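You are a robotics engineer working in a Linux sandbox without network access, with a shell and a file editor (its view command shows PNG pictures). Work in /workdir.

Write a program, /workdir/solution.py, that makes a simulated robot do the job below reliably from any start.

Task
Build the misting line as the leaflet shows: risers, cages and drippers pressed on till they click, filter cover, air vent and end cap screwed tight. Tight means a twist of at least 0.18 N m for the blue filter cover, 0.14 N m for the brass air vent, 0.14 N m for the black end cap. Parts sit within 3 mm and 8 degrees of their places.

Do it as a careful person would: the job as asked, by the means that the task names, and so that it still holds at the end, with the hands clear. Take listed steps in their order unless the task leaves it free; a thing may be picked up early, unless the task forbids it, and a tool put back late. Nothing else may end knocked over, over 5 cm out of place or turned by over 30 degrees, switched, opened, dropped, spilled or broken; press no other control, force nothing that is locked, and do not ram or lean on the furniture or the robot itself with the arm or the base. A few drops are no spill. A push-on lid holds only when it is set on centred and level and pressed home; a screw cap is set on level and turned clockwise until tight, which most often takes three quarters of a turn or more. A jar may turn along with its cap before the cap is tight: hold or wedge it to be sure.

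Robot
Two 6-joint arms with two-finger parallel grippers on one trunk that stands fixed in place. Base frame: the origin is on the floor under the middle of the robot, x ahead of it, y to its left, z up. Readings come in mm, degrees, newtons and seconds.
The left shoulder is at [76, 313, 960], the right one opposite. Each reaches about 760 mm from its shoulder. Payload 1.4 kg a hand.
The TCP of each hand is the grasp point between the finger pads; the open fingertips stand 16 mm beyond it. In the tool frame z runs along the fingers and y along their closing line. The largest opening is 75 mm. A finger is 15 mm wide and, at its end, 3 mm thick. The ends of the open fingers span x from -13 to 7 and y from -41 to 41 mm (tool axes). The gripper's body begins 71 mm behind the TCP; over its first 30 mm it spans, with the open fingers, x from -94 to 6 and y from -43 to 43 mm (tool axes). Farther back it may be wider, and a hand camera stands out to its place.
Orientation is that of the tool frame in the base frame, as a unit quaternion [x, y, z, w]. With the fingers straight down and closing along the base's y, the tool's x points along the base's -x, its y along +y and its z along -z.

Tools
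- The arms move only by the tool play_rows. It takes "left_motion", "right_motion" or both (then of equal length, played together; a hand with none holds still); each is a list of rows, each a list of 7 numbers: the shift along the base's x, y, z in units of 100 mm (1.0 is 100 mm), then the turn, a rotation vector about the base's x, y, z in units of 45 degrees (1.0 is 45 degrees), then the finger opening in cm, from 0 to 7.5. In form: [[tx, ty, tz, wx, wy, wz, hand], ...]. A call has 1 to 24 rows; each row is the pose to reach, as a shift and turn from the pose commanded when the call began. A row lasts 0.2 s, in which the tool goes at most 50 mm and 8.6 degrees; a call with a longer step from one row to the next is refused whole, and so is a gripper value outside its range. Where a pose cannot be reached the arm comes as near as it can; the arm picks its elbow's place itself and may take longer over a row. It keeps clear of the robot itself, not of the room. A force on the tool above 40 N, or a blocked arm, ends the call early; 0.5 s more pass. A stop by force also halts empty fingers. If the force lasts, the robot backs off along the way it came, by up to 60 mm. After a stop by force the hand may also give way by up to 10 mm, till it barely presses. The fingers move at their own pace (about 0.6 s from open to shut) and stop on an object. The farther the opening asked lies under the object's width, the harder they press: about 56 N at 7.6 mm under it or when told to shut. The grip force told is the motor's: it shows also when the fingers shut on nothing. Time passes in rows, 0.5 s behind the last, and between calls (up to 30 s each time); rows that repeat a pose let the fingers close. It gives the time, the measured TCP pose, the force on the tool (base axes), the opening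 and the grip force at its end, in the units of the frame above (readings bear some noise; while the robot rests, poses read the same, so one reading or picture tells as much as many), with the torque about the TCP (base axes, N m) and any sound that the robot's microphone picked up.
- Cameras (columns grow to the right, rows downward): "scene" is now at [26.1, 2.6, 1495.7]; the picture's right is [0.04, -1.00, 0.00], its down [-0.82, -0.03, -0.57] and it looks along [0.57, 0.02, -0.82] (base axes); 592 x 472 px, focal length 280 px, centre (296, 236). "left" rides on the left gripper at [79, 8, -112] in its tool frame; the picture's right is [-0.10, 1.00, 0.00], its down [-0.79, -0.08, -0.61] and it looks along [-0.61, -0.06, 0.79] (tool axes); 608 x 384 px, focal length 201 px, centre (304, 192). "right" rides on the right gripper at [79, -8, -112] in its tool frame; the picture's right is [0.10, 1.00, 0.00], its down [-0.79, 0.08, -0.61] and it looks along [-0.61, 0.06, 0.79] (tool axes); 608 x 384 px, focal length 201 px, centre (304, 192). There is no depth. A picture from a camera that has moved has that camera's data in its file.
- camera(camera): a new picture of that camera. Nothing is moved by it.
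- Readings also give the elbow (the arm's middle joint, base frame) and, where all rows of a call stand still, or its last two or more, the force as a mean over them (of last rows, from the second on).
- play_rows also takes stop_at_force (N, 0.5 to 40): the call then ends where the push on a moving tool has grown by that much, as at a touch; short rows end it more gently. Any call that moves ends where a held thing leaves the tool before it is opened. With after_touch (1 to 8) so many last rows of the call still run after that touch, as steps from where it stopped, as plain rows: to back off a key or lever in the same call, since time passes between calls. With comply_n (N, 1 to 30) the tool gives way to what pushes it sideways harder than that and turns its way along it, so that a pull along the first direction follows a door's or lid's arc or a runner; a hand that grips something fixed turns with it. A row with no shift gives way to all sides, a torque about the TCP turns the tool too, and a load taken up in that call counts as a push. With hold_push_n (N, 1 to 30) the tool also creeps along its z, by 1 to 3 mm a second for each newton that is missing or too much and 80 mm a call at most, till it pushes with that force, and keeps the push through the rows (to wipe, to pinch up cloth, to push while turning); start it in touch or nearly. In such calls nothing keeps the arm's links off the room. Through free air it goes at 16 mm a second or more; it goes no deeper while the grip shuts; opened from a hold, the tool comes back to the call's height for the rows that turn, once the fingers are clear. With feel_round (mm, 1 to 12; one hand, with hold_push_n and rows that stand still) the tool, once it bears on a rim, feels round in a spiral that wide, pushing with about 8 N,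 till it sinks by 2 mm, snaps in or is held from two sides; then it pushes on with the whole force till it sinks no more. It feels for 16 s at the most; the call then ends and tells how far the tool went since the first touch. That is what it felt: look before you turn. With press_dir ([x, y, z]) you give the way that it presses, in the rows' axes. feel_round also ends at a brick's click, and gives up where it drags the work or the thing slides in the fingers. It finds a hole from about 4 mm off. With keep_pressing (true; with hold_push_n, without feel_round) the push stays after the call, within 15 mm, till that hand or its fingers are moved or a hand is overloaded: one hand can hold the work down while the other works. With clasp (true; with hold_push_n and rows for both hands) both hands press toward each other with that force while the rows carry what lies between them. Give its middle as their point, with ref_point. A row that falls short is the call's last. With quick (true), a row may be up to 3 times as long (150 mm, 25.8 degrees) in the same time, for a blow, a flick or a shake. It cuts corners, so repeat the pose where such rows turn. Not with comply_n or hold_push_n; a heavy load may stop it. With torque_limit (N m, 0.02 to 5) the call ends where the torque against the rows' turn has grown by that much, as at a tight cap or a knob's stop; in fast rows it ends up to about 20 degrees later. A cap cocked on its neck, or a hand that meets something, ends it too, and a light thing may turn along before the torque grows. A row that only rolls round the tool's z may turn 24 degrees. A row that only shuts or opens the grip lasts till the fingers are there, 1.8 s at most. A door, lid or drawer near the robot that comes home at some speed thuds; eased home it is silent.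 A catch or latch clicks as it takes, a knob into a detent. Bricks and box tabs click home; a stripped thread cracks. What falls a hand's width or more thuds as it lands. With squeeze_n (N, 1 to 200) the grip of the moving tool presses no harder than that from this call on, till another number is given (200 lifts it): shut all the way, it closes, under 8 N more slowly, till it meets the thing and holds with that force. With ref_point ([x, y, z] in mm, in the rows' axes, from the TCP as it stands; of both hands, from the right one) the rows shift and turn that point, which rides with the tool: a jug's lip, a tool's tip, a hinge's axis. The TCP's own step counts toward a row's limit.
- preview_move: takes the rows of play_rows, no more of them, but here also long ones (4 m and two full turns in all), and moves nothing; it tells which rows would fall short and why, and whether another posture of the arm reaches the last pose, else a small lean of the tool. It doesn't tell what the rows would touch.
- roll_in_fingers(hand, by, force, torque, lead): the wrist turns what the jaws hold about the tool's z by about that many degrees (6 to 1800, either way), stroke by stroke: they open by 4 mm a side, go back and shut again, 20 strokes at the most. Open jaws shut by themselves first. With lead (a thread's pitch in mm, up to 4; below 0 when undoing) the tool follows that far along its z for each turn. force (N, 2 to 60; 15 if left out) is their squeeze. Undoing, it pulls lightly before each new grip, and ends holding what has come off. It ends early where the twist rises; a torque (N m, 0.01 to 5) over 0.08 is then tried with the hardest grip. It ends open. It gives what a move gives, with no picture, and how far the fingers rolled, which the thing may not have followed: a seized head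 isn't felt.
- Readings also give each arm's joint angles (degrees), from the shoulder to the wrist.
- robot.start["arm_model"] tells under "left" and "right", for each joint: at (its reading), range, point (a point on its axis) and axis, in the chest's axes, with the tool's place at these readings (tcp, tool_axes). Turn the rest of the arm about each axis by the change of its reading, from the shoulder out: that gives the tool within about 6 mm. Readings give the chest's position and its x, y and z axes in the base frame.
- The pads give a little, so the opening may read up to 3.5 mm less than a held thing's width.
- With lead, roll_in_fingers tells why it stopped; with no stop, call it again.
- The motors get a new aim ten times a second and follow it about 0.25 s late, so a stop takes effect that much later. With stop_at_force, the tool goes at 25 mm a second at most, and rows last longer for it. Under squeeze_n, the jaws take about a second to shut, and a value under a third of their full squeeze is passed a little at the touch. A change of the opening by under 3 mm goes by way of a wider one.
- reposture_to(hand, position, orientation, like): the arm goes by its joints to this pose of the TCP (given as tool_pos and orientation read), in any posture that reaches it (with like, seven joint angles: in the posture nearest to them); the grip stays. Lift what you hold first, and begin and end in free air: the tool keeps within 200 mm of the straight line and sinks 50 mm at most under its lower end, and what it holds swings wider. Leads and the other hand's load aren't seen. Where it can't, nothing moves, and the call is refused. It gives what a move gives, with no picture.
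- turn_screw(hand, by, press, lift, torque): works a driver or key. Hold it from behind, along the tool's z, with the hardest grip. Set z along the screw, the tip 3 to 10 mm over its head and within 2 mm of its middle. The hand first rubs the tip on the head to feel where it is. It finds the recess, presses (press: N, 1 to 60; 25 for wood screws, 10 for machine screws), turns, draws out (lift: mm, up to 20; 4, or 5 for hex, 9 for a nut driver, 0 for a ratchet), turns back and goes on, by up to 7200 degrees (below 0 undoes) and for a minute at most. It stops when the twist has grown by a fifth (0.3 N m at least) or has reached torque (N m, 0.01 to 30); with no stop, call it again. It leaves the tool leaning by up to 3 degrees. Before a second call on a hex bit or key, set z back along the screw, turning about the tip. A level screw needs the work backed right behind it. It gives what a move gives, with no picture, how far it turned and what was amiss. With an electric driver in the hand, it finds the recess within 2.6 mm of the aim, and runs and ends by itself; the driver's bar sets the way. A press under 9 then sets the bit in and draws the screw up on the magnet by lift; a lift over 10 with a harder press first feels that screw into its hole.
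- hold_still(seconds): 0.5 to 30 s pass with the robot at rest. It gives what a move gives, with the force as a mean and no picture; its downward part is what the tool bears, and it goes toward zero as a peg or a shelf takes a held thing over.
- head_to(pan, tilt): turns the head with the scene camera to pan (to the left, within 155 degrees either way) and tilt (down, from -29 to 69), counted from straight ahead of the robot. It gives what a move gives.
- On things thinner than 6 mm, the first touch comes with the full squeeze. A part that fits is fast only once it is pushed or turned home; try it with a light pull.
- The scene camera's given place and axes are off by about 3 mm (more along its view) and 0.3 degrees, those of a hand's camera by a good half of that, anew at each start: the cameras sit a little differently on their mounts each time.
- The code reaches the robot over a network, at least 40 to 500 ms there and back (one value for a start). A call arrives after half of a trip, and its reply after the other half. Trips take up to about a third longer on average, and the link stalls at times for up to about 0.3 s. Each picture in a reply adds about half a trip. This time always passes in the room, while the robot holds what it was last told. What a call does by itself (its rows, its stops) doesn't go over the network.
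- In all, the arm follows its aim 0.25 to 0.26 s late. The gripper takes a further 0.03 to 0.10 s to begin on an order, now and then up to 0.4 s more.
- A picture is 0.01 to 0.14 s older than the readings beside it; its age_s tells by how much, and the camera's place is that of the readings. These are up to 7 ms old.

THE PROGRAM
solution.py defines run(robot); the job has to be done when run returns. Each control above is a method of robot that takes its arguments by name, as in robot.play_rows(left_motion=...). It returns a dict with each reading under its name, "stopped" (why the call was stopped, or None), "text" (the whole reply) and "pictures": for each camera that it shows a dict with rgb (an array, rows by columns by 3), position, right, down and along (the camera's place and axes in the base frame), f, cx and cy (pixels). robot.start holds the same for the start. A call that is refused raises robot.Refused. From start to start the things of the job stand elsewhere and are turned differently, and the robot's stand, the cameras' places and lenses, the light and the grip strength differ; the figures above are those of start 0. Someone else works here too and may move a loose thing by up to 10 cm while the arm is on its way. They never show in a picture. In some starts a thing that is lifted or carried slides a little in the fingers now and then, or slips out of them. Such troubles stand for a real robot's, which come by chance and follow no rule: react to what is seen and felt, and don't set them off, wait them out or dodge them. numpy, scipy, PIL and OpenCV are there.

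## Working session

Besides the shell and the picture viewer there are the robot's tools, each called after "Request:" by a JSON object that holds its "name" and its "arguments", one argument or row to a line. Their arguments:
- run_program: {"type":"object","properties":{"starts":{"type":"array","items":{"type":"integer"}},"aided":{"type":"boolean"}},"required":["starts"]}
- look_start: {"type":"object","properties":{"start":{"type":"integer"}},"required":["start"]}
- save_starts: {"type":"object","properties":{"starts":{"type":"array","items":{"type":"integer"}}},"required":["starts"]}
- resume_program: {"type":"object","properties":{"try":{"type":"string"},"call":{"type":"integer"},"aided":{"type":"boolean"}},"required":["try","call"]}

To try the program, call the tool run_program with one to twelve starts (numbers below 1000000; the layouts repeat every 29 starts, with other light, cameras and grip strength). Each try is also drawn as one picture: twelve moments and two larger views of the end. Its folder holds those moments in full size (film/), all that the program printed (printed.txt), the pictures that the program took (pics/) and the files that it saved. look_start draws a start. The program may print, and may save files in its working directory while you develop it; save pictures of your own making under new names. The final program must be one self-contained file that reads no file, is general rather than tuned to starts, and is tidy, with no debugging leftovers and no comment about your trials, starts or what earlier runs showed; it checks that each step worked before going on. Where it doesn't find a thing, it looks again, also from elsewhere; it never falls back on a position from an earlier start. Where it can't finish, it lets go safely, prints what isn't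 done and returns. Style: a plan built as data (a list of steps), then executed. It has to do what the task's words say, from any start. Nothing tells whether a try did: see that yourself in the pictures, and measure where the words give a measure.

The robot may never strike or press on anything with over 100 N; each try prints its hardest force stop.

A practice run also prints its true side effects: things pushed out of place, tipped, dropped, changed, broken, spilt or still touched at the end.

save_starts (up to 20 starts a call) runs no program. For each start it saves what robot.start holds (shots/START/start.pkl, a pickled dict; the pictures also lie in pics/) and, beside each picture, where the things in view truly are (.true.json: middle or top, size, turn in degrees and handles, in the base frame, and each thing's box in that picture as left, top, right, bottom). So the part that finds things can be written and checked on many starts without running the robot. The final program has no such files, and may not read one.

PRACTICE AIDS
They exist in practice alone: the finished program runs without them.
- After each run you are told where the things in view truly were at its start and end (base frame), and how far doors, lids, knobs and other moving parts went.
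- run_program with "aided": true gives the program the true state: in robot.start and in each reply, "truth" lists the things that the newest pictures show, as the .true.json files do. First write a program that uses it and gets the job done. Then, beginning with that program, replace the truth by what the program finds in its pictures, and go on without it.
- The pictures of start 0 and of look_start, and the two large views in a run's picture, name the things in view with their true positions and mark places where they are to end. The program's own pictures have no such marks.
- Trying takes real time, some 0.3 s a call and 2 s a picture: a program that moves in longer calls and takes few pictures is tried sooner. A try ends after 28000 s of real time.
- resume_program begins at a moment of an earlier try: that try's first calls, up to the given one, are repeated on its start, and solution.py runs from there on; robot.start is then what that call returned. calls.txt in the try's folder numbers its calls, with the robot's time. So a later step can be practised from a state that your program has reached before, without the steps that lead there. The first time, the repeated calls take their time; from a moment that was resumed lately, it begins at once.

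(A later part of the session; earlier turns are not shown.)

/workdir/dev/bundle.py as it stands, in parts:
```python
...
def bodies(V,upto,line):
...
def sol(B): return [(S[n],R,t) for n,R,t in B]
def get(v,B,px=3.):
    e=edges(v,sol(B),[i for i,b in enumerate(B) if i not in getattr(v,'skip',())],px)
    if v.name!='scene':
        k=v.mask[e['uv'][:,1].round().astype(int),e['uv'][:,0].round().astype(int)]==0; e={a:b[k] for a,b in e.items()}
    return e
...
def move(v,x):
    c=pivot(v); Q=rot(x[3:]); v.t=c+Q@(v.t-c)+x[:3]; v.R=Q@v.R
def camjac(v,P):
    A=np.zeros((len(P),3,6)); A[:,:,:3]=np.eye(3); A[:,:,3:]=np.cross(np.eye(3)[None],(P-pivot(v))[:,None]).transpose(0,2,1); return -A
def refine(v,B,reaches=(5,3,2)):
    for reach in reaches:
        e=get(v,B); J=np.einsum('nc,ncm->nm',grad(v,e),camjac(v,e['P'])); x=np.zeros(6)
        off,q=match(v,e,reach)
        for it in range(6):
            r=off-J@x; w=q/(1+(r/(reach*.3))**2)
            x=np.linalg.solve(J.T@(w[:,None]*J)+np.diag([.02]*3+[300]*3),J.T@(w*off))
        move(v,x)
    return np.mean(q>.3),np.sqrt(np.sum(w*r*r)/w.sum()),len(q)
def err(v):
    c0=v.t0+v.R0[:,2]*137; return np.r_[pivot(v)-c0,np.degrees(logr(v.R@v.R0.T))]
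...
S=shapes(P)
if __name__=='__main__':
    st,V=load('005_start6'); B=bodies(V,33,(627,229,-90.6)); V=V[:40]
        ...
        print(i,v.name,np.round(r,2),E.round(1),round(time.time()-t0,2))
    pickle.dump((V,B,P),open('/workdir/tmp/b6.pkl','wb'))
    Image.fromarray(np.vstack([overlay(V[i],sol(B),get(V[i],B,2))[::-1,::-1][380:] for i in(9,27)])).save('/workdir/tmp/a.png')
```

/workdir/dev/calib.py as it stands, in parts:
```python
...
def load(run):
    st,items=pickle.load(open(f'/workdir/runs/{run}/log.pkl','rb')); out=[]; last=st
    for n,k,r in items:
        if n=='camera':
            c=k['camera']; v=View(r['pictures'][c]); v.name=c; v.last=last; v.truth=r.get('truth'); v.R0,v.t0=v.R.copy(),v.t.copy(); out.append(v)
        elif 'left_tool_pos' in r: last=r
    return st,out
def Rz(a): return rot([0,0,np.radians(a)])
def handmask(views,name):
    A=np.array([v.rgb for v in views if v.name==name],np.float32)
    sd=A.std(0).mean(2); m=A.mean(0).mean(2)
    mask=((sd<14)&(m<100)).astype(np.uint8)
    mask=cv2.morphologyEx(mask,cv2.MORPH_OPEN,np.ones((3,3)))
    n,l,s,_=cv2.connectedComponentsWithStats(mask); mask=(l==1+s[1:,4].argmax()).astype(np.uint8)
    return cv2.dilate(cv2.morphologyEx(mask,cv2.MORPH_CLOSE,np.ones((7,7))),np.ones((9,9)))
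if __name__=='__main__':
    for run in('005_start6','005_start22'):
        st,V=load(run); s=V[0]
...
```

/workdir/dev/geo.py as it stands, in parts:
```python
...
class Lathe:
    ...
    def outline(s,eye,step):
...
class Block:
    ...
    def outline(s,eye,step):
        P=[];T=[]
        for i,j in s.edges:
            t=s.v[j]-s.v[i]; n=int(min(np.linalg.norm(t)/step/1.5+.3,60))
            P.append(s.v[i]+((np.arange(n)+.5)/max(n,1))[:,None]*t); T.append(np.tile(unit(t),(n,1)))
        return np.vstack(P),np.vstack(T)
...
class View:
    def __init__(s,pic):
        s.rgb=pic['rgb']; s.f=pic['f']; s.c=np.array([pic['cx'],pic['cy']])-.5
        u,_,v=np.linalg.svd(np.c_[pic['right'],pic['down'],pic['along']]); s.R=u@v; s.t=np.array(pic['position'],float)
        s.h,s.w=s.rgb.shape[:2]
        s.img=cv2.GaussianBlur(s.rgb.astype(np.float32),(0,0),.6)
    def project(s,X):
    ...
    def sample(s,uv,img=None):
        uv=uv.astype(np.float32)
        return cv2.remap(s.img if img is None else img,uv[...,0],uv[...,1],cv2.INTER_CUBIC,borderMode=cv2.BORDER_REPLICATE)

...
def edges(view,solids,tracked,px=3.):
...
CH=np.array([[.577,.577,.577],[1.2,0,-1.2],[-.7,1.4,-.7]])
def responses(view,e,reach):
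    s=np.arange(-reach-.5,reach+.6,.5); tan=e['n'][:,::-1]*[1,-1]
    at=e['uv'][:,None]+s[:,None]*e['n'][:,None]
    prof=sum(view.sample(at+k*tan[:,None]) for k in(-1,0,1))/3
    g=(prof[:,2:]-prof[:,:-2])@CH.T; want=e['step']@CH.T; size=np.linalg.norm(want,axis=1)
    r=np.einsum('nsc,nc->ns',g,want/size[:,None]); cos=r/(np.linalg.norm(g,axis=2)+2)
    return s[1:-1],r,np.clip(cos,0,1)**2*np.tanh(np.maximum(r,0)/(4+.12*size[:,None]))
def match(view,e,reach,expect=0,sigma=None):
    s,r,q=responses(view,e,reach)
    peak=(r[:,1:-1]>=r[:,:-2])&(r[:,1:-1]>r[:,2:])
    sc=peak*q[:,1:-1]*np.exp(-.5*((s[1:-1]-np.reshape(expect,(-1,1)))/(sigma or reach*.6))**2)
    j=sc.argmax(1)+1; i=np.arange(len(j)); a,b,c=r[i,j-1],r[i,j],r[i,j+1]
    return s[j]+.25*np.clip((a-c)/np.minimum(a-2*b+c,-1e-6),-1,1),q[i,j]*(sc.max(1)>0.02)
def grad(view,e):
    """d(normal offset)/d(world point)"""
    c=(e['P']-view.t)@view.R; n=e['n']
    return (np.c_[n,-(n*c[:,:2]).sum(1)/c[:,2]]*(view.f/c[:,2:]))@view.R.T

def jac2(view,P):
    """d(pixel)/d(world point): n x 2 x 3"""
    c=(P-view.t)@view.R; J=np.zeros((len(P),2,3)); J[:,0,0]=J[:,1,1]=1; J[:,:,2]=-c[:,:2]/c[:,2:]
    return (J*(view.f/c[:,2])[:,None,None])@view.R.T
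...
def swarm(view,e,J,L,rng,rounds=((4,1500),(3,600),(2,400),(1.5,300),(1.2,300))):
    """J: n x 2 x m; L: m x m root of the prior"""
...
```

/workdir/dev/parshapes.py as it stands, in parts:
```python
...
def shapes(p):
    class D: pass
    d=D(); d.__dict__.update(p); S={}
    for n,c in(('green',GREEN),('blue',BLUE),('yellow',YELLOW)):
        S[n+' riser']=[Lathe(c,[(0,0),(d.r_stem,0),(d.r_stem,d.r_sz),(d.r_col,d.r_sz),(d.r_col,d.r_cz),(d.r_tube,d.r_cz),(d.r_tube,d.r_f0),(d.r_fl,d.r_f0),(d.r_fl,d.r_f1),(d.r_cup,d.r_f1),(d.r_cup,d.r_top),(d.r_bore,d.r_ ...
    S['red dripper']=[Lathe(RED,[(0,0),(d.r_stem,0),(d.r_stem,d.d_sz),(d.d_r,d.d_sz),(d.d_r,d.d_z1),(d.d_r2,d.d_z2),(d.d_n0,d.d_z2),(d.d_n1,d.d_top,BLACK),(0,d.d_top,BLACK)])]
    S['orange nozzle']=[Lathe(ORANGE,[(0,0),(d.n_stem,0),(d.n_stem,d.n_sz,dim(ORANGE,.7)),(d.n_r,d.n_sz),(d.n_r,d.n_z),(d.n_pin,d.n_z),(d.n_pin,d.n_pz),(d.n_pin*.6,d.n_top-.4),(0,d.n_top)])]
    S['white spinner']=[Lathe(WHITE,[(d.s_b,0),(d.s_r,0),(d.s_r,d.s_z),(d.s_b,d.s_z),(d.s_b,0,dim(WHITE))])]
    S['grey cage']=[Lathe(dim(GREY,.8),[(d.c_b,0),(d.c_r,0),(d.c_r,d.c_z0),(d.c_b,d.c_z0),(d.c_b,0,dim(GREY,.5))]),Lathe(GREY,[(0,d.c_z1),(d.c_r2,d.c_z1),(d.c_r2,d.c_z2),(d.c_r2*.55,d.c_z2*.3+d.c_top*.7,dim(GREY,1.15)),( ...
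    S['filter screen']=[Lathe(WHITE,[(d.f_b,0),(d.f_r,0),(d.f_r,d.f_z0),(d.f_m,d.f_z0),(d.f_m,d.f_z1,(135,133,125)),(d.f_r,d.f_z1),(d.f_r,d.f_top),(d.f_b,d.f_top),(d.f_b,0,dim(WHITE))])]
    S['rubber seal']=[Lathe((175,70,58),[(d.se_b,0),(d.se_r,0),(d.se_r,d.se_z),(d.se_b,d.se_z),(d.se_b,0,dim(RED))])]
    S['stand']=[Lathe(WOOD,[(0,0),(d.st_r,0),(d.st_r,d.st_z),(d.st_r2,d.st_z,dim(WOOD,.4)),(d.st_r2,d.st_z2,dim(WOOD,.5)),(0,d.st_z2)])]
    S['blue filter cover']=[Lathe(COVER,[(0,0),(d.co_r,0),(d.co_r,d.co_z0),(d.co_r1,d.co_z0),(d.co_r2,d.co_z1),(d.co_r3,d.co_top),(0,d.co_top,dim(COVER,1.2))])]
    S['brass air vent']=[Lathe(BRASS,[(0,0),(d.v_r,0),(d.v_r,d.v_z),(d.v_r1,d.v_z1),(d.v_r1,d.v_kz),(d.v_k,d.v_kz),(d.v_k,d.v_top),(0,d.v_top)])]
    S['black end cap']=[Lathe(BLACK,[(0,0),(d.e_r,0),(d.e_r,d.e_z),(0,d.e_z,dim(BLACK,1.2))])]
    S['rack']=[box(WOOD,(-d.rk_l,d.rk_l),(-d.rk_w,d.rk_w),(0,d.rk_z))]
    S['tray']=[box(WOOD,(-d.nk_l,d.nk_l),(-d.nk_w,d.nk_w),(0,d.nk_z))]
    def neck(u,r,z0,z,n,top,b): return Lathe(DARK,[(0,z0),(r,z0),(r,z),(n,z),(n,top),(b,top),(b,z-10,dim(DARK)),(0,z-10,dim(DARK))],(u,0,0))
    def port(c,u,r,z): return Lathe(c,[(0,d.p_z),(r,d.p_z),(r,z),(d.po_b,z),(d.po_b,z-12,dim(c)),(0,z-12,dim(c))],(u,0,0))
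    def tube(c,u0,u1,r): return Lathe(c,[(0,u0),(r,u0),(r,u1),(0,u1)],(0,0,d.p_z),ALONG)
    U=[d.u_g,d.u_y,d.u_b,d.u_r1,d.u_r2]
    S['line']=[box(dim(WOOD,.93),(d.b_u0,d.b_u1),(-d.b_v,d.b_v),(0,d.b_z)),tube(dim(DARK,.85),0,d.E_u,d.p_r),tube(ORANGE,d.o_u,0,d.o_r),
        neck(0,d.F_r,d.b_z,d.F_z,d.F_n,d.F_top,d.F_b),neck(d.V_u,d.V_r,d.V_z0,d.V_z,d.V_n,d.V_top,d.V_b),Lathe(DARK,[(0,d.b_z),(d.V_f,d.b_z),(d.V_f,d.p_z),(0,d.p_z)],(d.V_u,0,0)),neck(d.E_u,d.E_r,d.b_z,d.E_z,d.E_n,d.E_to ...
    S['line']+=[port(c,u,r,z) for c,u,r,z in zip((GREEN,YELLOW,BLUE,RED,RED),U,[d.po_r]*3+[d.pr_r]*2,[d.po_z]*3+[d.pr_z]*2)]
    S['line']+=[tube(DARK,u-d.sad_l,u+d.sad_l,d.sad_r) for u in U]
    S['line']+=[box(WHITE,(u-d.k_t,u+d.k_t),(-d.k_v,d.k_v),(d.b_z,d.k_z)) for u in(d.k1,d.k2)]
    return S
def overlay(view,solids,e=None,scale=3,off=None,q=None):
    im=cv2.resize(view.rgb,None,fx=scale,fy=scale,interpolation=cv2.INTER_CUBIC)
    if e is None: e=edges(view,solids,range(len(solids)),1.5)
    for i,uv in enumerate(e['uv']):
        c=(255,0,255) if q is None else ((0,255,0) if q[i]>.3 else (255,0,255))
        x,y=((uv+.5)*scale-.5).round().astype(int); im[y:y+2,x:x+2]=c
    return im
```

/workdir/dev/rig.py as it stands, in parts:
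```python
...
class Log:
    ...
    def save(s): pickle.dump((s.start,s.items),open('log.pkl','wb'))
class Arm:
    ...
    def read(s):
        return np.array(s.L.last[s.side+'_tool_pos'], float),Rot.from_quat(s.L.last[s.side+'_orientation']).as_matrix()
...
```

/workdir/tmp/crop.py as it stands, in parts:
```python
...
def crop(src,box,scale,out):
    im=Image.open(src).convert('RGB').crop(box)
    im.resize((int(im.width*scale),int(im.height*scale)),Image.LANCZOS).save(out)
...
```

View /workdir/tmp/a.png

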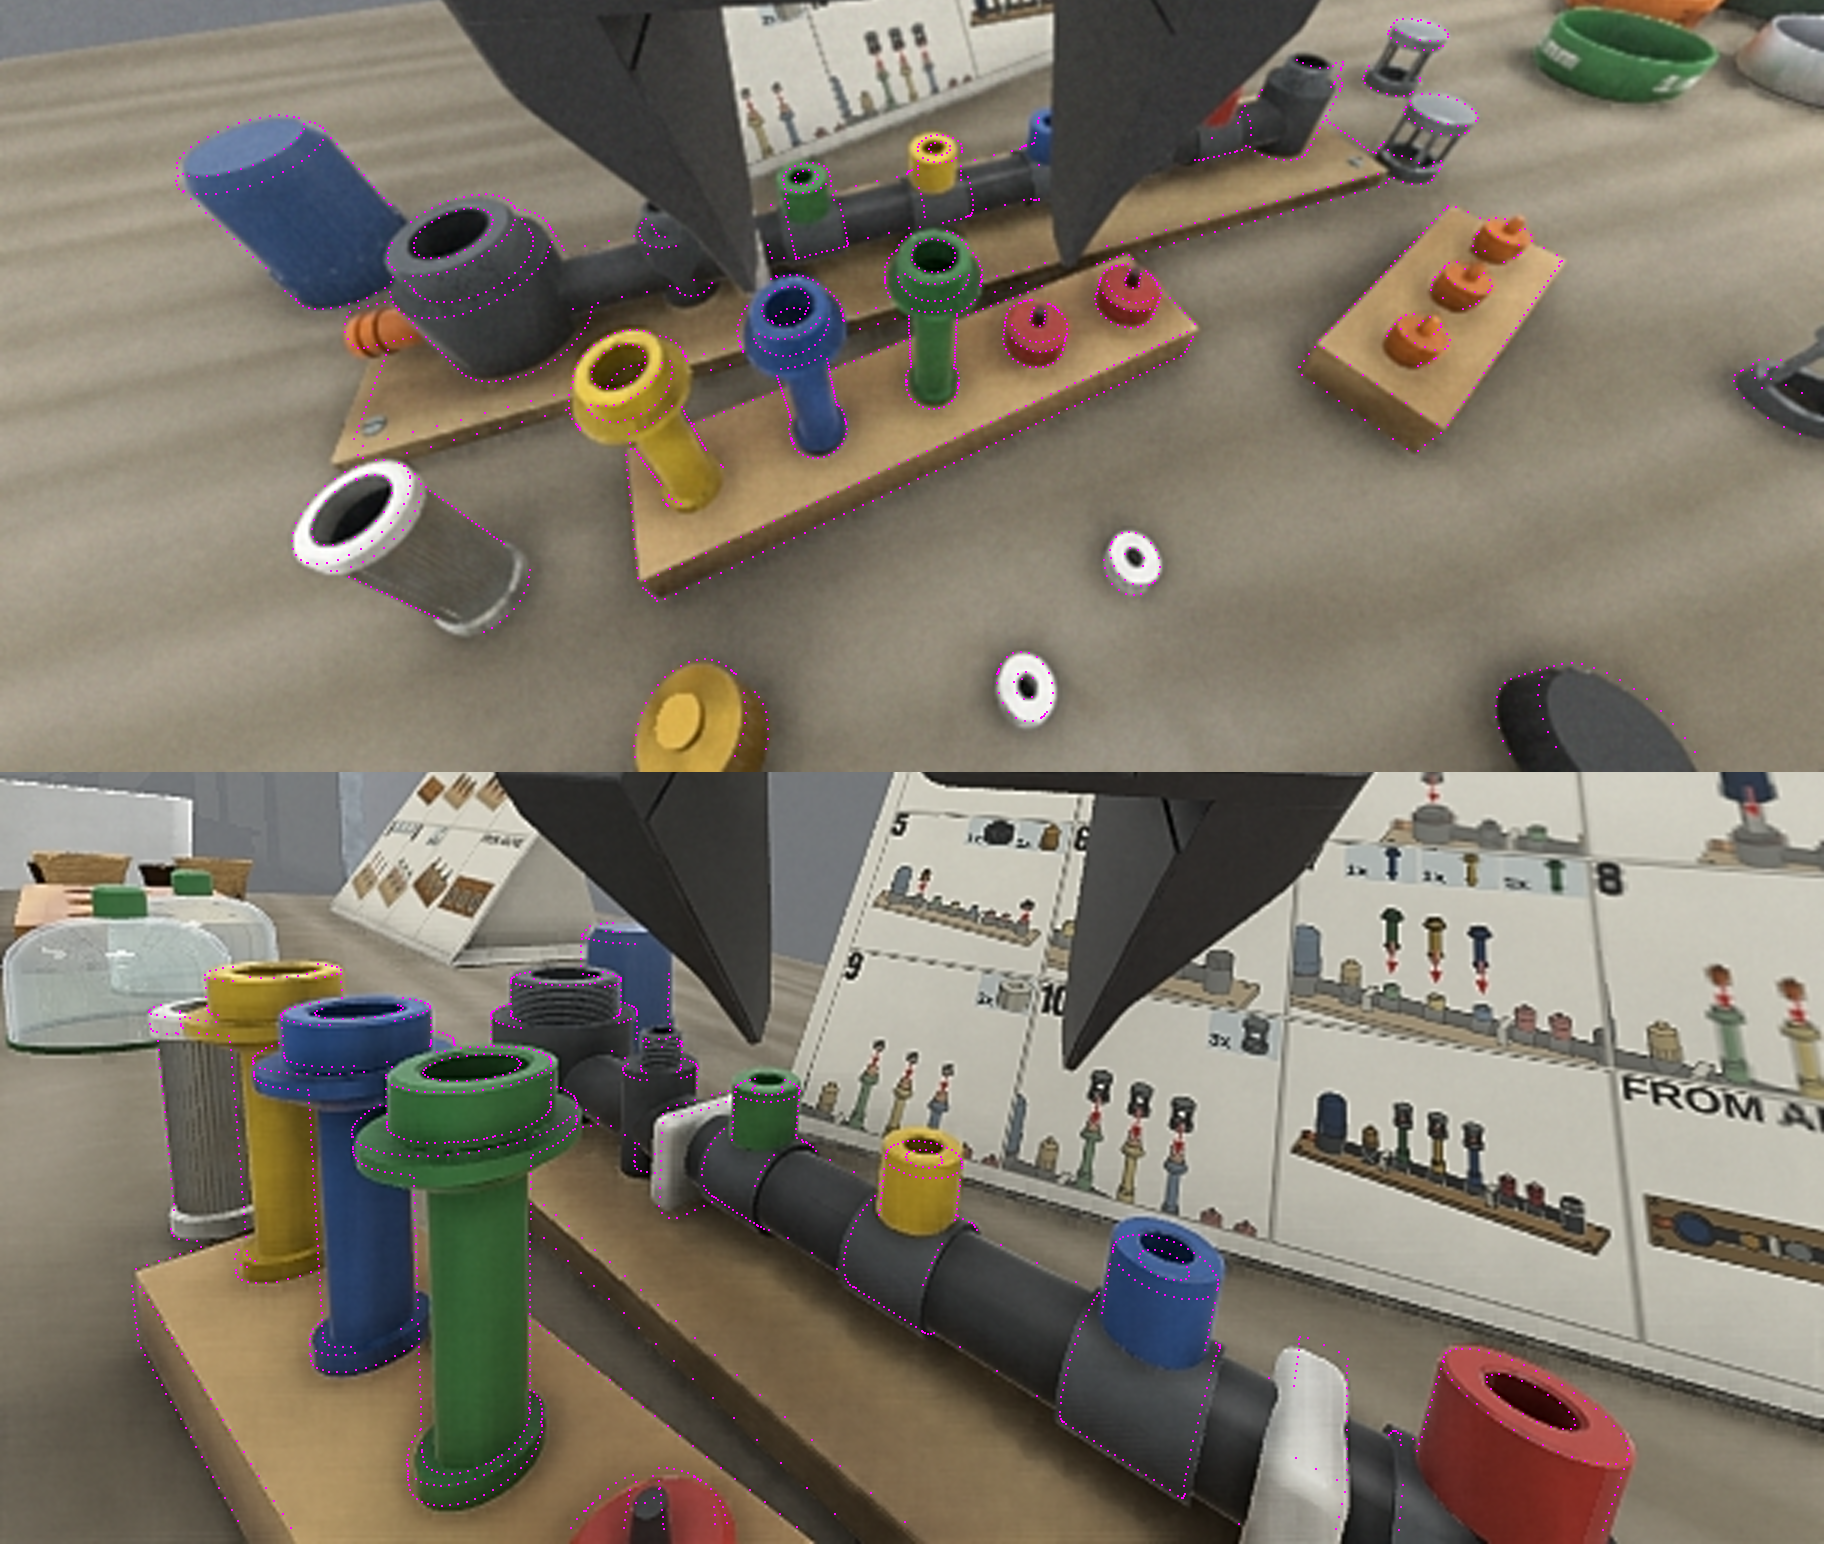

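```bash
cd /workdir/dev; cat > bundle2.py <<'E'
import bundle as b
from bundle import *
import scipy.sparse as sp, scipy.sparse.linalg as sl
np.set_printoptions(suppress=True,linewidth=200)
def allpoints(v,B,Sx,px):
    out=[]
    for i,(n,R,t) in enumerate(B):
        if i in v.skip: continue
        eye=(v.t-t)@R
        for p0,p in zip(b.S[n],Sx[n]):
            a,_=p.outline(eye,px*max(np.linalg.norm(p0.mid-eye)-p0.size/2,40)/v.f); out.append(a@R.T+t)
    return out
def shapejac(v,B,e,names,SP,px):
    base=allpoints(v,B,b.S,px); start=np.r_[0,np.cumsum([len(a) for a in base])]; g=grad(v,e); J=np.zeros((len(g),len(names)))
    k=0
    for i,(n,R,t) in enumerate(B):
        if i in v.skip: continue
        eye=(v.t-t)@R
        for j,p0 in enumerate(b.S[n]):
            m=np.flatnonzero((e['idx']>=start[k])&(e['idx']<start[k+1]))
            if len(m):
                for c,p in SP[n,j]:
                    a,_=p.outline(eye,px*max(np.linalg.norm(p0.mid-eye)-p0.size/2,40)/v.f)
                    if len(a)==len(base[k]): J[m,c]=(((a@R.T+t-base[k])[e['idx'][m]-start[k]])*g[m]).sum(1)/1e-4
            k+=1
    return J
def differs(p,q):
    if isinstance(p,Lathe): return not(np.array_equal(p.r,q.r) and np.array_equal(p.z,q.z) and np.array_equal(p.at,q.at))
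    return not np.array_equal(p.v,q.v)
def solve(sets,P,reach,fixed=(),lens=False,px=3.):
    b.S=shapes(P); names=[k for k in P if k not in fixed]; SP={(n,j):[] for n in b.S for j in range(len(b.S[n]))}
    for c,k in enumerate(names):
        Sx=shapes({**P,k:P[k]+1e-4})
        for n,j in SP:
            if differs(Sx[n][j],b.S[n][j]): SP[n,j].append((c,Sx[n][j]))
    N=len(names); prior=[1.]*N; rhs0=[0.]*N; rows=[];offs=[];qs=[]; lensix={}
    for si,(V,B) in enumerate(sets):
        b0=N; N+=6*len(B)
        for i,(n,R,t) in enumerate(B):
            loose='riser' in n or 'nozzle' in n
            tr=TRUE.get((si,i)); w=10 if tr is not None else .1
            prior+=[w,w,1e6]+[3e3 if loose else 1e10]*2+[1e3 if n in('line','rack','tray') else 1e10]
            d=tr-t if tr is not None else np.zeros(3); tl=np.cross(R[:,2],[0,0,1])
            rhs0+=[w*d[0],w*d[1],0,3e3*tl[0],3e3*tl[1],0]
        for c in('left','right','scene'): lensix[si,c]=N; N+=5; prior+=[1 if lens and c!='scene' else 1e10]*4+[1]; rhs0+=[0]*5
        for v in V:
            v.ix=N; N+=6; prior+=[.02]*3+[300]*3; rhs0+=[0]*6
            e=get(v,B,px); off,q=match(v,e,reach); g=grad(v,e); n=len(g)
            Js=shapejac(v,B,e,names,SP,px); Jc=np.einsum('nc,ncm->nm',g,camjac(v,e['P']))
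            Jb=np.zeros((n,6*len(B))); T=np.array([x[2] for x in B])[e['W']]
            Jb[np.arange(n)[:,None],e['W'][:,None]*6+np.arange(6)]=np.c_[g,np.cross(e['P']-T,g)]
            x=(e['uv']-v.c)/v.f; rad=(x*e['n']).sum(1); lum=e['rgb'].mean(2)
            Jl=np.c_[rad,e['n'],rad*(x*x).sum(1),(lum[:,0]-lum[:,1])/lum.sum(1)]
            rows.append([(0,Js),(b0,Jb),(lensix[si,v.name],Jl),(v.ix,Jc)]); offs.append(off); qs.append(q*(.3 if v.name=='scene' else 1))
        B_ix[si]=b0
    R_=[];C_=[];D_=[];r0=0
    for blk in rows:
        for c0,M in blk:
            i,j=np.nonzero(M); R_.append(i+r0);C_.append(j+c0);D_.append(M[i,j])
        r0+=len(M)
    J=sp.csr_matrix((np.concatenate(D_),(np.concatenate(R_),np.concatenate(C_))),shape=(r0,N)); off=np.concatenate(offs); q=np.concatenate(qs); x=np.zeros(N)
    for it in range(8):
        r=off-J@x; w=q/(1+(r/max(reach*.2,.35))**2)
        H=(J.T@sp.diags(w)@J).toarray()+np.diag(prior); x=np.linalg.solve(H,J.T@(w*off)+rhs0)
    sd=np.sqrt(np.diag(np.linalg.inv(H)))
    print('reach',reach,'n',len(q),'good',np.mean(q>.3).round(3),'med',np.median(np.abs(r[q>.3])).round(3))
    for c,k in enumerate(names): P[k]=P[k]+x[c]
    for si,(V,B) in enumerate(sets):
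        for i,bd in enumerate(B):
            d=x[B_ix[si]+6*i:][:6]; bd[2]=bd[2]+d[:3]; bd[1]=rot(d[3:])@bd[1]
        for v in V: move(v,x[v.ix:v.ix+6])
    b.S=shapes(P)
    return dict(zip(names,sd)),{k:x[i:i+5].round(2) for k,i in lensix.items()}
B_ix={};TRUE={}
def skips(V,B,rules):
    for i,v in enumerate(V):
        v.skip={j for j,bd in enumerate(B) for n,xy,frm in rules if n in bd[0] and i>=frm and (xy is None or np.hypot(*(bd[2][:2]-xy))<15)}
if __name__=='__main__':
    V,B,P=pickle.load(open('/workdir/tmp/b6.pkl','rb'))
    P.update(b_z=10,po_z=61,F_r=27.5,b_u0=-55,b_u1=438,r_top=88,r_tube=7.5,p_r=12.5,k_t=4,k1=105,k2=280,u_g=130,u_y=190,u_b=250,u_r1=303,u_r2=345,E_u=399,r_cz=17.5)
    b.S=shapes(P)
    skips(V,B,[('seal',None,15),('stand',None,15),('screen',None,19),('end cap',None,33),('nozzle',(504,-149),36)])
    st,V2=load('005_start22'); s=V2[0]
    B2=bodies(V2,11,(0,0,0)); 
    for n,p,y in(('blue filter cover',(681,320),0),('brass air vent',(426,182),0),('black end cap',(415,-67),0),('tray',(504,-134),-75),('rack',(507,70),-87)): B2.append([n,Rz(y),np.array([*p,740.])])
    V2=V2[:40]; M={n:handmask(V2,n) for n in('left','right')}
    skips(V2,B2,[('riser',None,11),('dripper',None,11),('rack',None,11),('screen',None,15),('spinner',(378,102),14),('spinner',(381,-19),33),('cage',(421,-190),33),('end cap',None,33)])
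    B2[0][1:]=Rz(-90),np.array([630,240,740.]); s.mask=None; best=[]
    for y in range(200,280,10):
      for x in range(600,670,10):
        B2[0][2]=np.array([x,y,740.]); e=edges(s,sol(B2),[0]); A=-camjac(s,e['P']); A[:,:,5]=np.cross([0,0,1],e['P']-B2[0][2])
        d,sc=swarm(s,e,jac2(s,e['P'])@A[:,:,[0,1,5]],np.diag([5,5,.04]),rng,((2,100),(1.2,100),(1,100))); best.append((sc,x+d[0],y+d[1],-90+np.degrees(d[2])))
    sc,x,y,a=max(best); print(sc,x,y,a); B2[0][1:]=Rz(a),np.array([x,y,740.])
    prev={}
    for i,v in enumerate(V2):
        v.mask=M.get(v.name)
        if v.name!='scene':
            if v.name in prev: move(v,prev[v.name])
            for sc in(1,.4):
                e=get(v,B2); x,s=swarm(v,e,jac2(v,e['P'])@camjac(v,e['P']),sc*np.diag([6]*3+[.045]*3),rng); move(v,x)
        r=refine(v,B2); E=err(v); prev[v.name]=np.r_[E[:3],np.radians(E[3:])]*.7
    sets=[(V,B),(V2,B2)]
    for si,(V,B) in enumerate(sets):
        for i,bd in enumerate(B):
            if i and 'riser' not in bd[0]: TRUE[si,i]=bd[2].copy()
    for reach in(4,4,3,3,2,2): sd,ln=solve(sets,P,reach)
    print({k:(round(P[k],2),round(sd[k],2)) for k in sd}); print(ln)
    pickle.dump((sets,P,TRUE),open('/workdir/tmp/bb.pkl','wb'))
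E
time python3 bundle2.py | sed 's/np.float64//g'
```

```text
0.5306052410833061 624.0992247363461 228.29072604821167 -90.82447896666503
reach 4 n 59446 good 0.801 med 0.197
reach 4 n 59853 good 0.846 med 0.172
reach 3 n 60269 good 0.838 med 0.162
reach 3 n 60437 good 0.838 med 0.161
reach 2 n 60535 good 0.816 med 0.148
reach 2 n 60552 good 0.813 med 0.147
{'r_stem': ((4.47), (0.59)), 'r_sz': ((14.01), (0.1)), 'r_col': ((9.43), (0.05)), 'r_cz': ((18.97), (0.11)), 'r_tube': ((6.66), (0.03)), 'r_f0': ((74.87), (0.1)), 'r_f1': ((78.02), (0.09)), 'r_fl': ((14.7), (0.05)), 'r_cup': ((10.81), (0.05)), 'r_top': ((87.6), (0.07)), 'r_bore': ((7.25), (0.06)), 'd_sz': ((14.58), (0.11)), 'd_r': ((11.84), (0.04)), 'd_z1': ((25.97), (0.09)), 'd_r2': ((11.88), (0.06)), 'd_z2': ((25.98), (0.09)), 'd_n0': ((3.07), (0.16)), 'd_n1': ((2.23), (0.13)), 'd_top': ((36.16), (0.38)), 'n_stem': ((7.15), (0.07)), 'n_sz': ((10.29), (0.08)), 'n_r': ((8.13), (0.02)), 'n_z': ((20.03), (0.07)), 'n_pin': ((2.46), (0.04)), 'n_pz': ((25.96), (0.2)), 'n_top': ((28.58), (0.21)), 's_r': ((7.69), (0.02)), 's_z': ((9.89), (0.07)), 's_b': ((3.14), (0.06)), 'c_r': ((14.63), (0.05)), 'c_b': ((11.43), (0.07)), 'c_z0': ((8.58), (0.09)), 'c_z1': ((32.91), (0.09)), 'c_z2': ((41.1), (0.07)), 'c_top': ((45.96), (0.17)), 'c_r2': ((14.73), (0.03)), 'f_r': ((12.6), (0.06)), 'f_z0': ((6.6), (0.55)), 'f_m': ((11.55), (0.05)), 'f_z1': ((63.2), (0.16)), 'f_top': ((69.66), (0.15)), 'f_b': ((8.89), (0.09)), 'se_r': ((27.16), (0.05)), 'se_b': ((21.81), (0.05)), 'se_z': ((3.76), (0.11)), 'st_r': ((24.43), (0.13)), 'st_z': ((15.46), (0.25)), 'st_r2': ((18.87), (0.05)), 'st_z2': ((19.04), (0.14)), 'co_r': ((27.41), (0.09)), 'co_z0': ((18.47), (0.62)), 'co_r1': ((25.46), (0.11)), 'co_r2': ((24.34), (0.07)), 'co_z1': ((68.19), (0.26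)), 'co_r3': ((19.85), (0.09)), 'co_top': ((77.85), (0.12)), 'v_r': ((13.23), (0.05)), 'v_z': ((34.62), (0.11)), 'v_r1': ((4.96), (0.07)), 'v_z1': ((38.16), (0.14)), 'v_k': ((4.99), (0.06)), 'v_kz': ((38.17), (0.11)), 'v_top': ((44.05), (0.12)), 'e_r': ((16.77), (0.05)), 'e_z': ((16.78), (0.14)), 'rk_z': ((20.0), (0.06)), 'rk_l': ((110.05), (0.08)), 'rk_w': ((22.5), (0.05)), 'nk_z': ((20.05), (0.06)), 'nk_l': ((65.05), (0.07)), 'nk_w': ((22.52), (0.04)), 'b_u0': ((-59.52), (0.15)), 'b_u1': ((439.5), (0.16)), 'b_v': ((42.15), (0.05)), 'b_z': ((11.37), (0.05)), 'p_z': ((29.93), (0.06)), 'p_r': ((12.1), (0.06)), 'sad_r': ((14.37), (0.03)), 'sad_l': ((13.03), (0.03)), 'F_r': ((26.94), (0.05)), 'F_z': ((54.87), (0.09)), 'F_n': ((19.59), (0.06)), 'F_top': ((71.89), (0.08)), 'F_b': ((13.55), (0.05)), 'V_u': ((71.98), (0.08)), 'V_r': ((12.96), (0.06)), 'V_z0': ((36.39), (0.77)), 'V_z': ((51.91), (0.11)), 'V_n': ((7.15), (0.1)), 'V_top': ((63.1), (0.15)), 'V_b': ((4.18), (0.18)), 'V_f': ((12.53), (0.13)), 'E_u': ((400.01), (0.13)), 'E_r': ((16.43), (0.03)), 'E_z': ((51.89), (0.08)), 'E_n': ((10.7), (0.07)), 'E_top': ((63.99), (0.09)), 'E_b': ((9.59), (0.07)), 'u_g': ((129.93), (0.09)), 'u_y': ((189.94), (0.1)), 'u_b': ((249.94), (0.1)), 'u_r1': ((302.97), (0.11)), 'u_r2': ((344.97), (0.12)), 'po_r': ((10.35), (0.03)), 'po_b': ((5.3), (0.04)), 'po_z': ((61.89), (0.06)), 'pr_z': ((61.85), (0.07)), 'pr_r': ((10.4), (0.02)), 'k1': ((100.79), (0.12)), 'k2': ((278.04), (0.11)), 'k_t': ((5.15), (0.05)), 'k_v': ((16.82), (0.08)), 'k_z': ((42.5), (0.08)), 'o_r': ((8.11), (0.11)), 'o_u': ((-51.99), (0.15))}
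{(0, 'left'): array([-0.  , -0.  ,  0.  , -0.  ,  0.72]), (0, 'right'): array([-0.  ,  0.  ,  0.  , -0.  ,  0.58]), (0, 'scene'): array([-0.  ,  0.  , -0.  , -0.  ,  0.25]), (1, 'left'): array([ 0.  , -0.  , -0.  , -0.  ,  0.52]), (1, 'right'): array([ 0.  ,  0.  , -0.  , -0.  ,  0.66]), (1, 'scene'): array([ 0.  ,  0.  ,  0.  , -0.  ,  0.34])}
real	0m49.620s
user	0m58.095s
sys	0m1.558s
```

```bash
cd /workdir/dev; python3 - <<'E'
import re
s=open('geo.py').read()
s=s.replace("s.img=cv2.GaussianBlur(s.rgb.astype(np.float32),(0,0),.6)","s.img=cv2.GaussianBlur((s.rgb.astype(np.float32)/255)**2.2,(0,0),.6)")
old=s[s.index("def responses"):s.index("def grad")]
new='''def match(view,e,reach,expect=0,sigma=None):
    s=np.arange(-reach-.5,reach+.6,.5); tan=e['n'][:,::-1]*[1,-1]
    at=e['uv'][:,None]+s[:,None]*e['n'][:,None]; s=s[1:-1]
    light=np.maximum(sum(view.sample(at+k*tan[:,None]) for k in(-1,0,1))/3,1e-5); seen=255*light**(1/2.2)
    g=(seen[:,2:]-seen[:,:-2])@CH.T; want=e['step']@CH.T; size=np.linalg.norm(want,axis=1); u=want/size[:,None]
    r=np.einsum('nsc,nc->ns',g,u)
    q=np.clip(r/(np.linalg.norm(g,axis=2)+2),0,1)**2*np.tanh(np.maximum(r,0)/(4+.12*size[:,None]))
    r=np.einsum('nsc,nc->ns',light[:,2:]-light[:,:-2],u@CH/(light.mean(1)+.01)**.55)
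    peak=(r[:,1:-1]>=r[:,:-2])&(r[:,1:-1]>r[:,2:])
    sc=peak*q[:,1:-1]*np.exp(-.5*((s[1:-1]-np.reshape(expect,(-1,1)))/(sigma or reach*.6))**2)
    j=sc.argmax(1)+1; i=np.arange(len(j)); a,b,c=r[i,j-1],r[i,j],r[i,j+1]
    return s[j]+.25*np.clip((a-c)/np.minimum(a-2*b+c,-1e-9),-1,1),q[i,j]*(sc.max(1)>0.02)
'''
open('geo.py','w').write(s.replace(old,new))
E
cat > b3.py <<'E'
import bundle2 as b2
from bundle2 import *
sets,P,T=pickle.load(open('/workdir/tmp/bb.pkl','rb')); TRUE.update(T)
for V,B in sets:
    for v in V: v.img=cv2.GaussianBlur((v.rgb.astype(np.float32)/255)**2.2,(0,0),.6)
P.update(d_r2=11.5,d_z1=25.5,V_z0=10,V_f=5,c_top=43,c_z2=40.5)
for reach in(3,2,2): sd,ln=solve(sets,P,reach,fixed=('V_z0','V_f'))
print({k:round(P[k],2) for k in sd}); print(ln)
pickle.dump((sets,P,TRUE),open('/workdir/tmp/bb2.pkl','wb'))
V,B=sets[0]
ims=[]
for i,cx,cy,h in [(27,135,285,95),(30,395,305,85),(36,490,325,65),(25,310,305,85),(4,330,300,85),(5,165,310,75),(18,555,285,65),(17,430,305,85),(12,130,265,90),(31,395,260,50),(31,255,305,50),(26,105,225,65)]:
    v=V[i]; sk=v.skip; v.skip=set(); e=get(v,B,1.5); v.skip=sk; sc=240/h; off,q=match(v,e,2)
    ims.append(np.array(Image.fromarray(overlay(v,sol(B),e,sc,q=q)[::-1,::-1]).crop((int((cx-h)*sc),int((cy-h)*sc),int((cx-h)*sc)+480,int((cy-h)*sc)+480))))
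Image.fromarray(np.vstack([np.hstack(ims[i:i+4]) for i in(0,4,8)])).save('/workdir/tmp/a.png')
sd,ln=solve(sets,dict(P),2,lens=True); print(ln)
E
python3 b3.py | sed 's/np.float64//g; s/[()]//g'
```

```text
reach 3 n 59852 good 0.833 med 0.158
reach 2 n 59850 good 0.811 med 0.144
reach 2 n 59872 good 0.809 med 0.143
{'r_stem': 4.92, 'r_sz': 13.97, 'r_col': 9.52, 'r_cz': 19.08, 'r_tube': 6.73, 'r_f0': 74.93, 'r_f1': 78.04, 'r_fl': 14.72, 'r_cup': 10.75, 'r_top': 87.71, 'r_bore': 7.26, 'd_sz': 14.58, 'd_r': 11.85, 'd_z1': 26.12, 'd_r2': 11.59, 'd_z2': 26.55, 'd_n0': 3.14, 'd_n1': 2.24, 'd_top': 36.28, 'n_stem': 7.14, 'n_sz': 10.3, 'n_r': 8.13, 'n_z': 20.01, 'n_pin': 2.46, 'n_pz': 26.08, 'n_top': 28.53, 's_r': 7.66, 's_z': 9.94, 's_b': 3.09, 'c_r': 14.63, 'c_b': 11.46, 'c_z0': 8.54, 'c_z1': 32.89, 'c_z2': 41.08, 'c_top': 45.89, 'c_r2': 14.73, 'f_r': 12.57, 'f_z0': 6.71, 'f_m': 11.53, 'f_z1': 63.21, 'f_top': 69.86, 'f_b': 8.86, 'se_r': 27.15, 'se_b': 21.89, 'se_z': 3.76, 'st_r': 24.49, 'st_z': 15.59, 'st_r2': 18.91, 'st_z2': 19.02, 'co_r': 27.44, 'co_z0': 18.97, 'co_r1': 25.5, 'co_r2': 24.41, 'co_z1': 68.29, 'co_r3': 19.92, 'co_top': 77.95, 'v_r': 13.39, 'v_z': 34.81, 'v_r1': 4.96, 'v_z1': 38.11, 'v_k': 4.99, 'v_kz': 38.12, 'v_top': 44.05, 'e_r': 16.72, 'e_z': 16.65, 'rk_z': 20.02, 'rk_l': 110.02, 'rk_w': 22.48, 'nk_z': 20.03, 'nk_l': 65.04, 'nk_w': 22.49, 'b_u0': -59.42, 'b_u1': 439.45, 'b_v': 42.12, 'b_z': 11.4, 'p_z': 30.04, 'p_r': 12.05, 'sad_r': 14.35, 'sad_l': 13.02, 'F_r': 26.93, 'F_z': 54.88, 'F_n': 19.58, 'F_top': 71.95, 'F_b': 13.48, 'V_u': 71.97, 'V_r': 12.91, 'V_z': 51.93, 'V_n': 7.14, 'V_top': 63.01, 'V_b': 4.1, 'E_u': 400.0, 'E_r': 16.44, 'E_z': 51.91, 'E_n': 10.68, 'E_top': 64.0, 'E_b': 9.55, 'u_g': 129.96, 'u_y': 189.95, 'u_b': 249.95, 'u_r1': 302.98, 'u_r2':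 344.98, 'po_r': 10.38, 'po_b': 5.31, 'po_z': 61.97, 'pr_z': 61.91, 'pr_r': 10.43, 'k1': 100.79, 'k2': 278.03, 'k_t': 5.14, 'k_v': 16.84, 'k_z': 42.62, 'o_r': 8.09, 'o_u': -51.87}
{0, 'left': array[-0.  , -0.  ,  0.  , -0.  ,  0.23], 0, 'right': array[ 0.  ,  0.  , -0.  , -0.  ,  0.37], 0, 'scene': array[-0.  ,  0.  , -0.  , -0.  ,  0.12], 1, 'left': array[ 0.  , -0.  , -0.  , -0.  ,  0.23], 1, 'right': array[ 0.  ,  0.  , -0.  , -0.  ,  0.38], 1, 'scene': array[ 0.  ,  0.  ,  0.  , -0.  ,  0.17]}
reach 2 n 60001 good 0.809 med 0.142
{0, 'left': array[ 0.01, -0.09,  0.06, -0.02,  0.23], 0, 'right': array[ 0.04,  0.06, -0.01, -0.02,  0.37], 0, 'scene': array[-0.  ,  0.  , -0.  , -0.  ,  0.11], 1, 'left': array[ 0.07, -0.25, -0.  ,  0.02,  0.23], 1, 'right': array[ 0.15,  0.11, -0.18,  0.  ,  0.38], 1, 'scene': array[ 0.  ,  0.  ,  0.  , -0.  ,  0.17]}/workdir/dev/geo.py:22: RuntimeWarning: divide by zero encountered in divide
  f=np.where(flat,(np.sqrt(np.abs(oo+t*(2*od+t*dd)))-r0)/np.where(flat,s.dr,1),(o[2]+t*dz-z0)/np.where(flat,1,s.dz))
```

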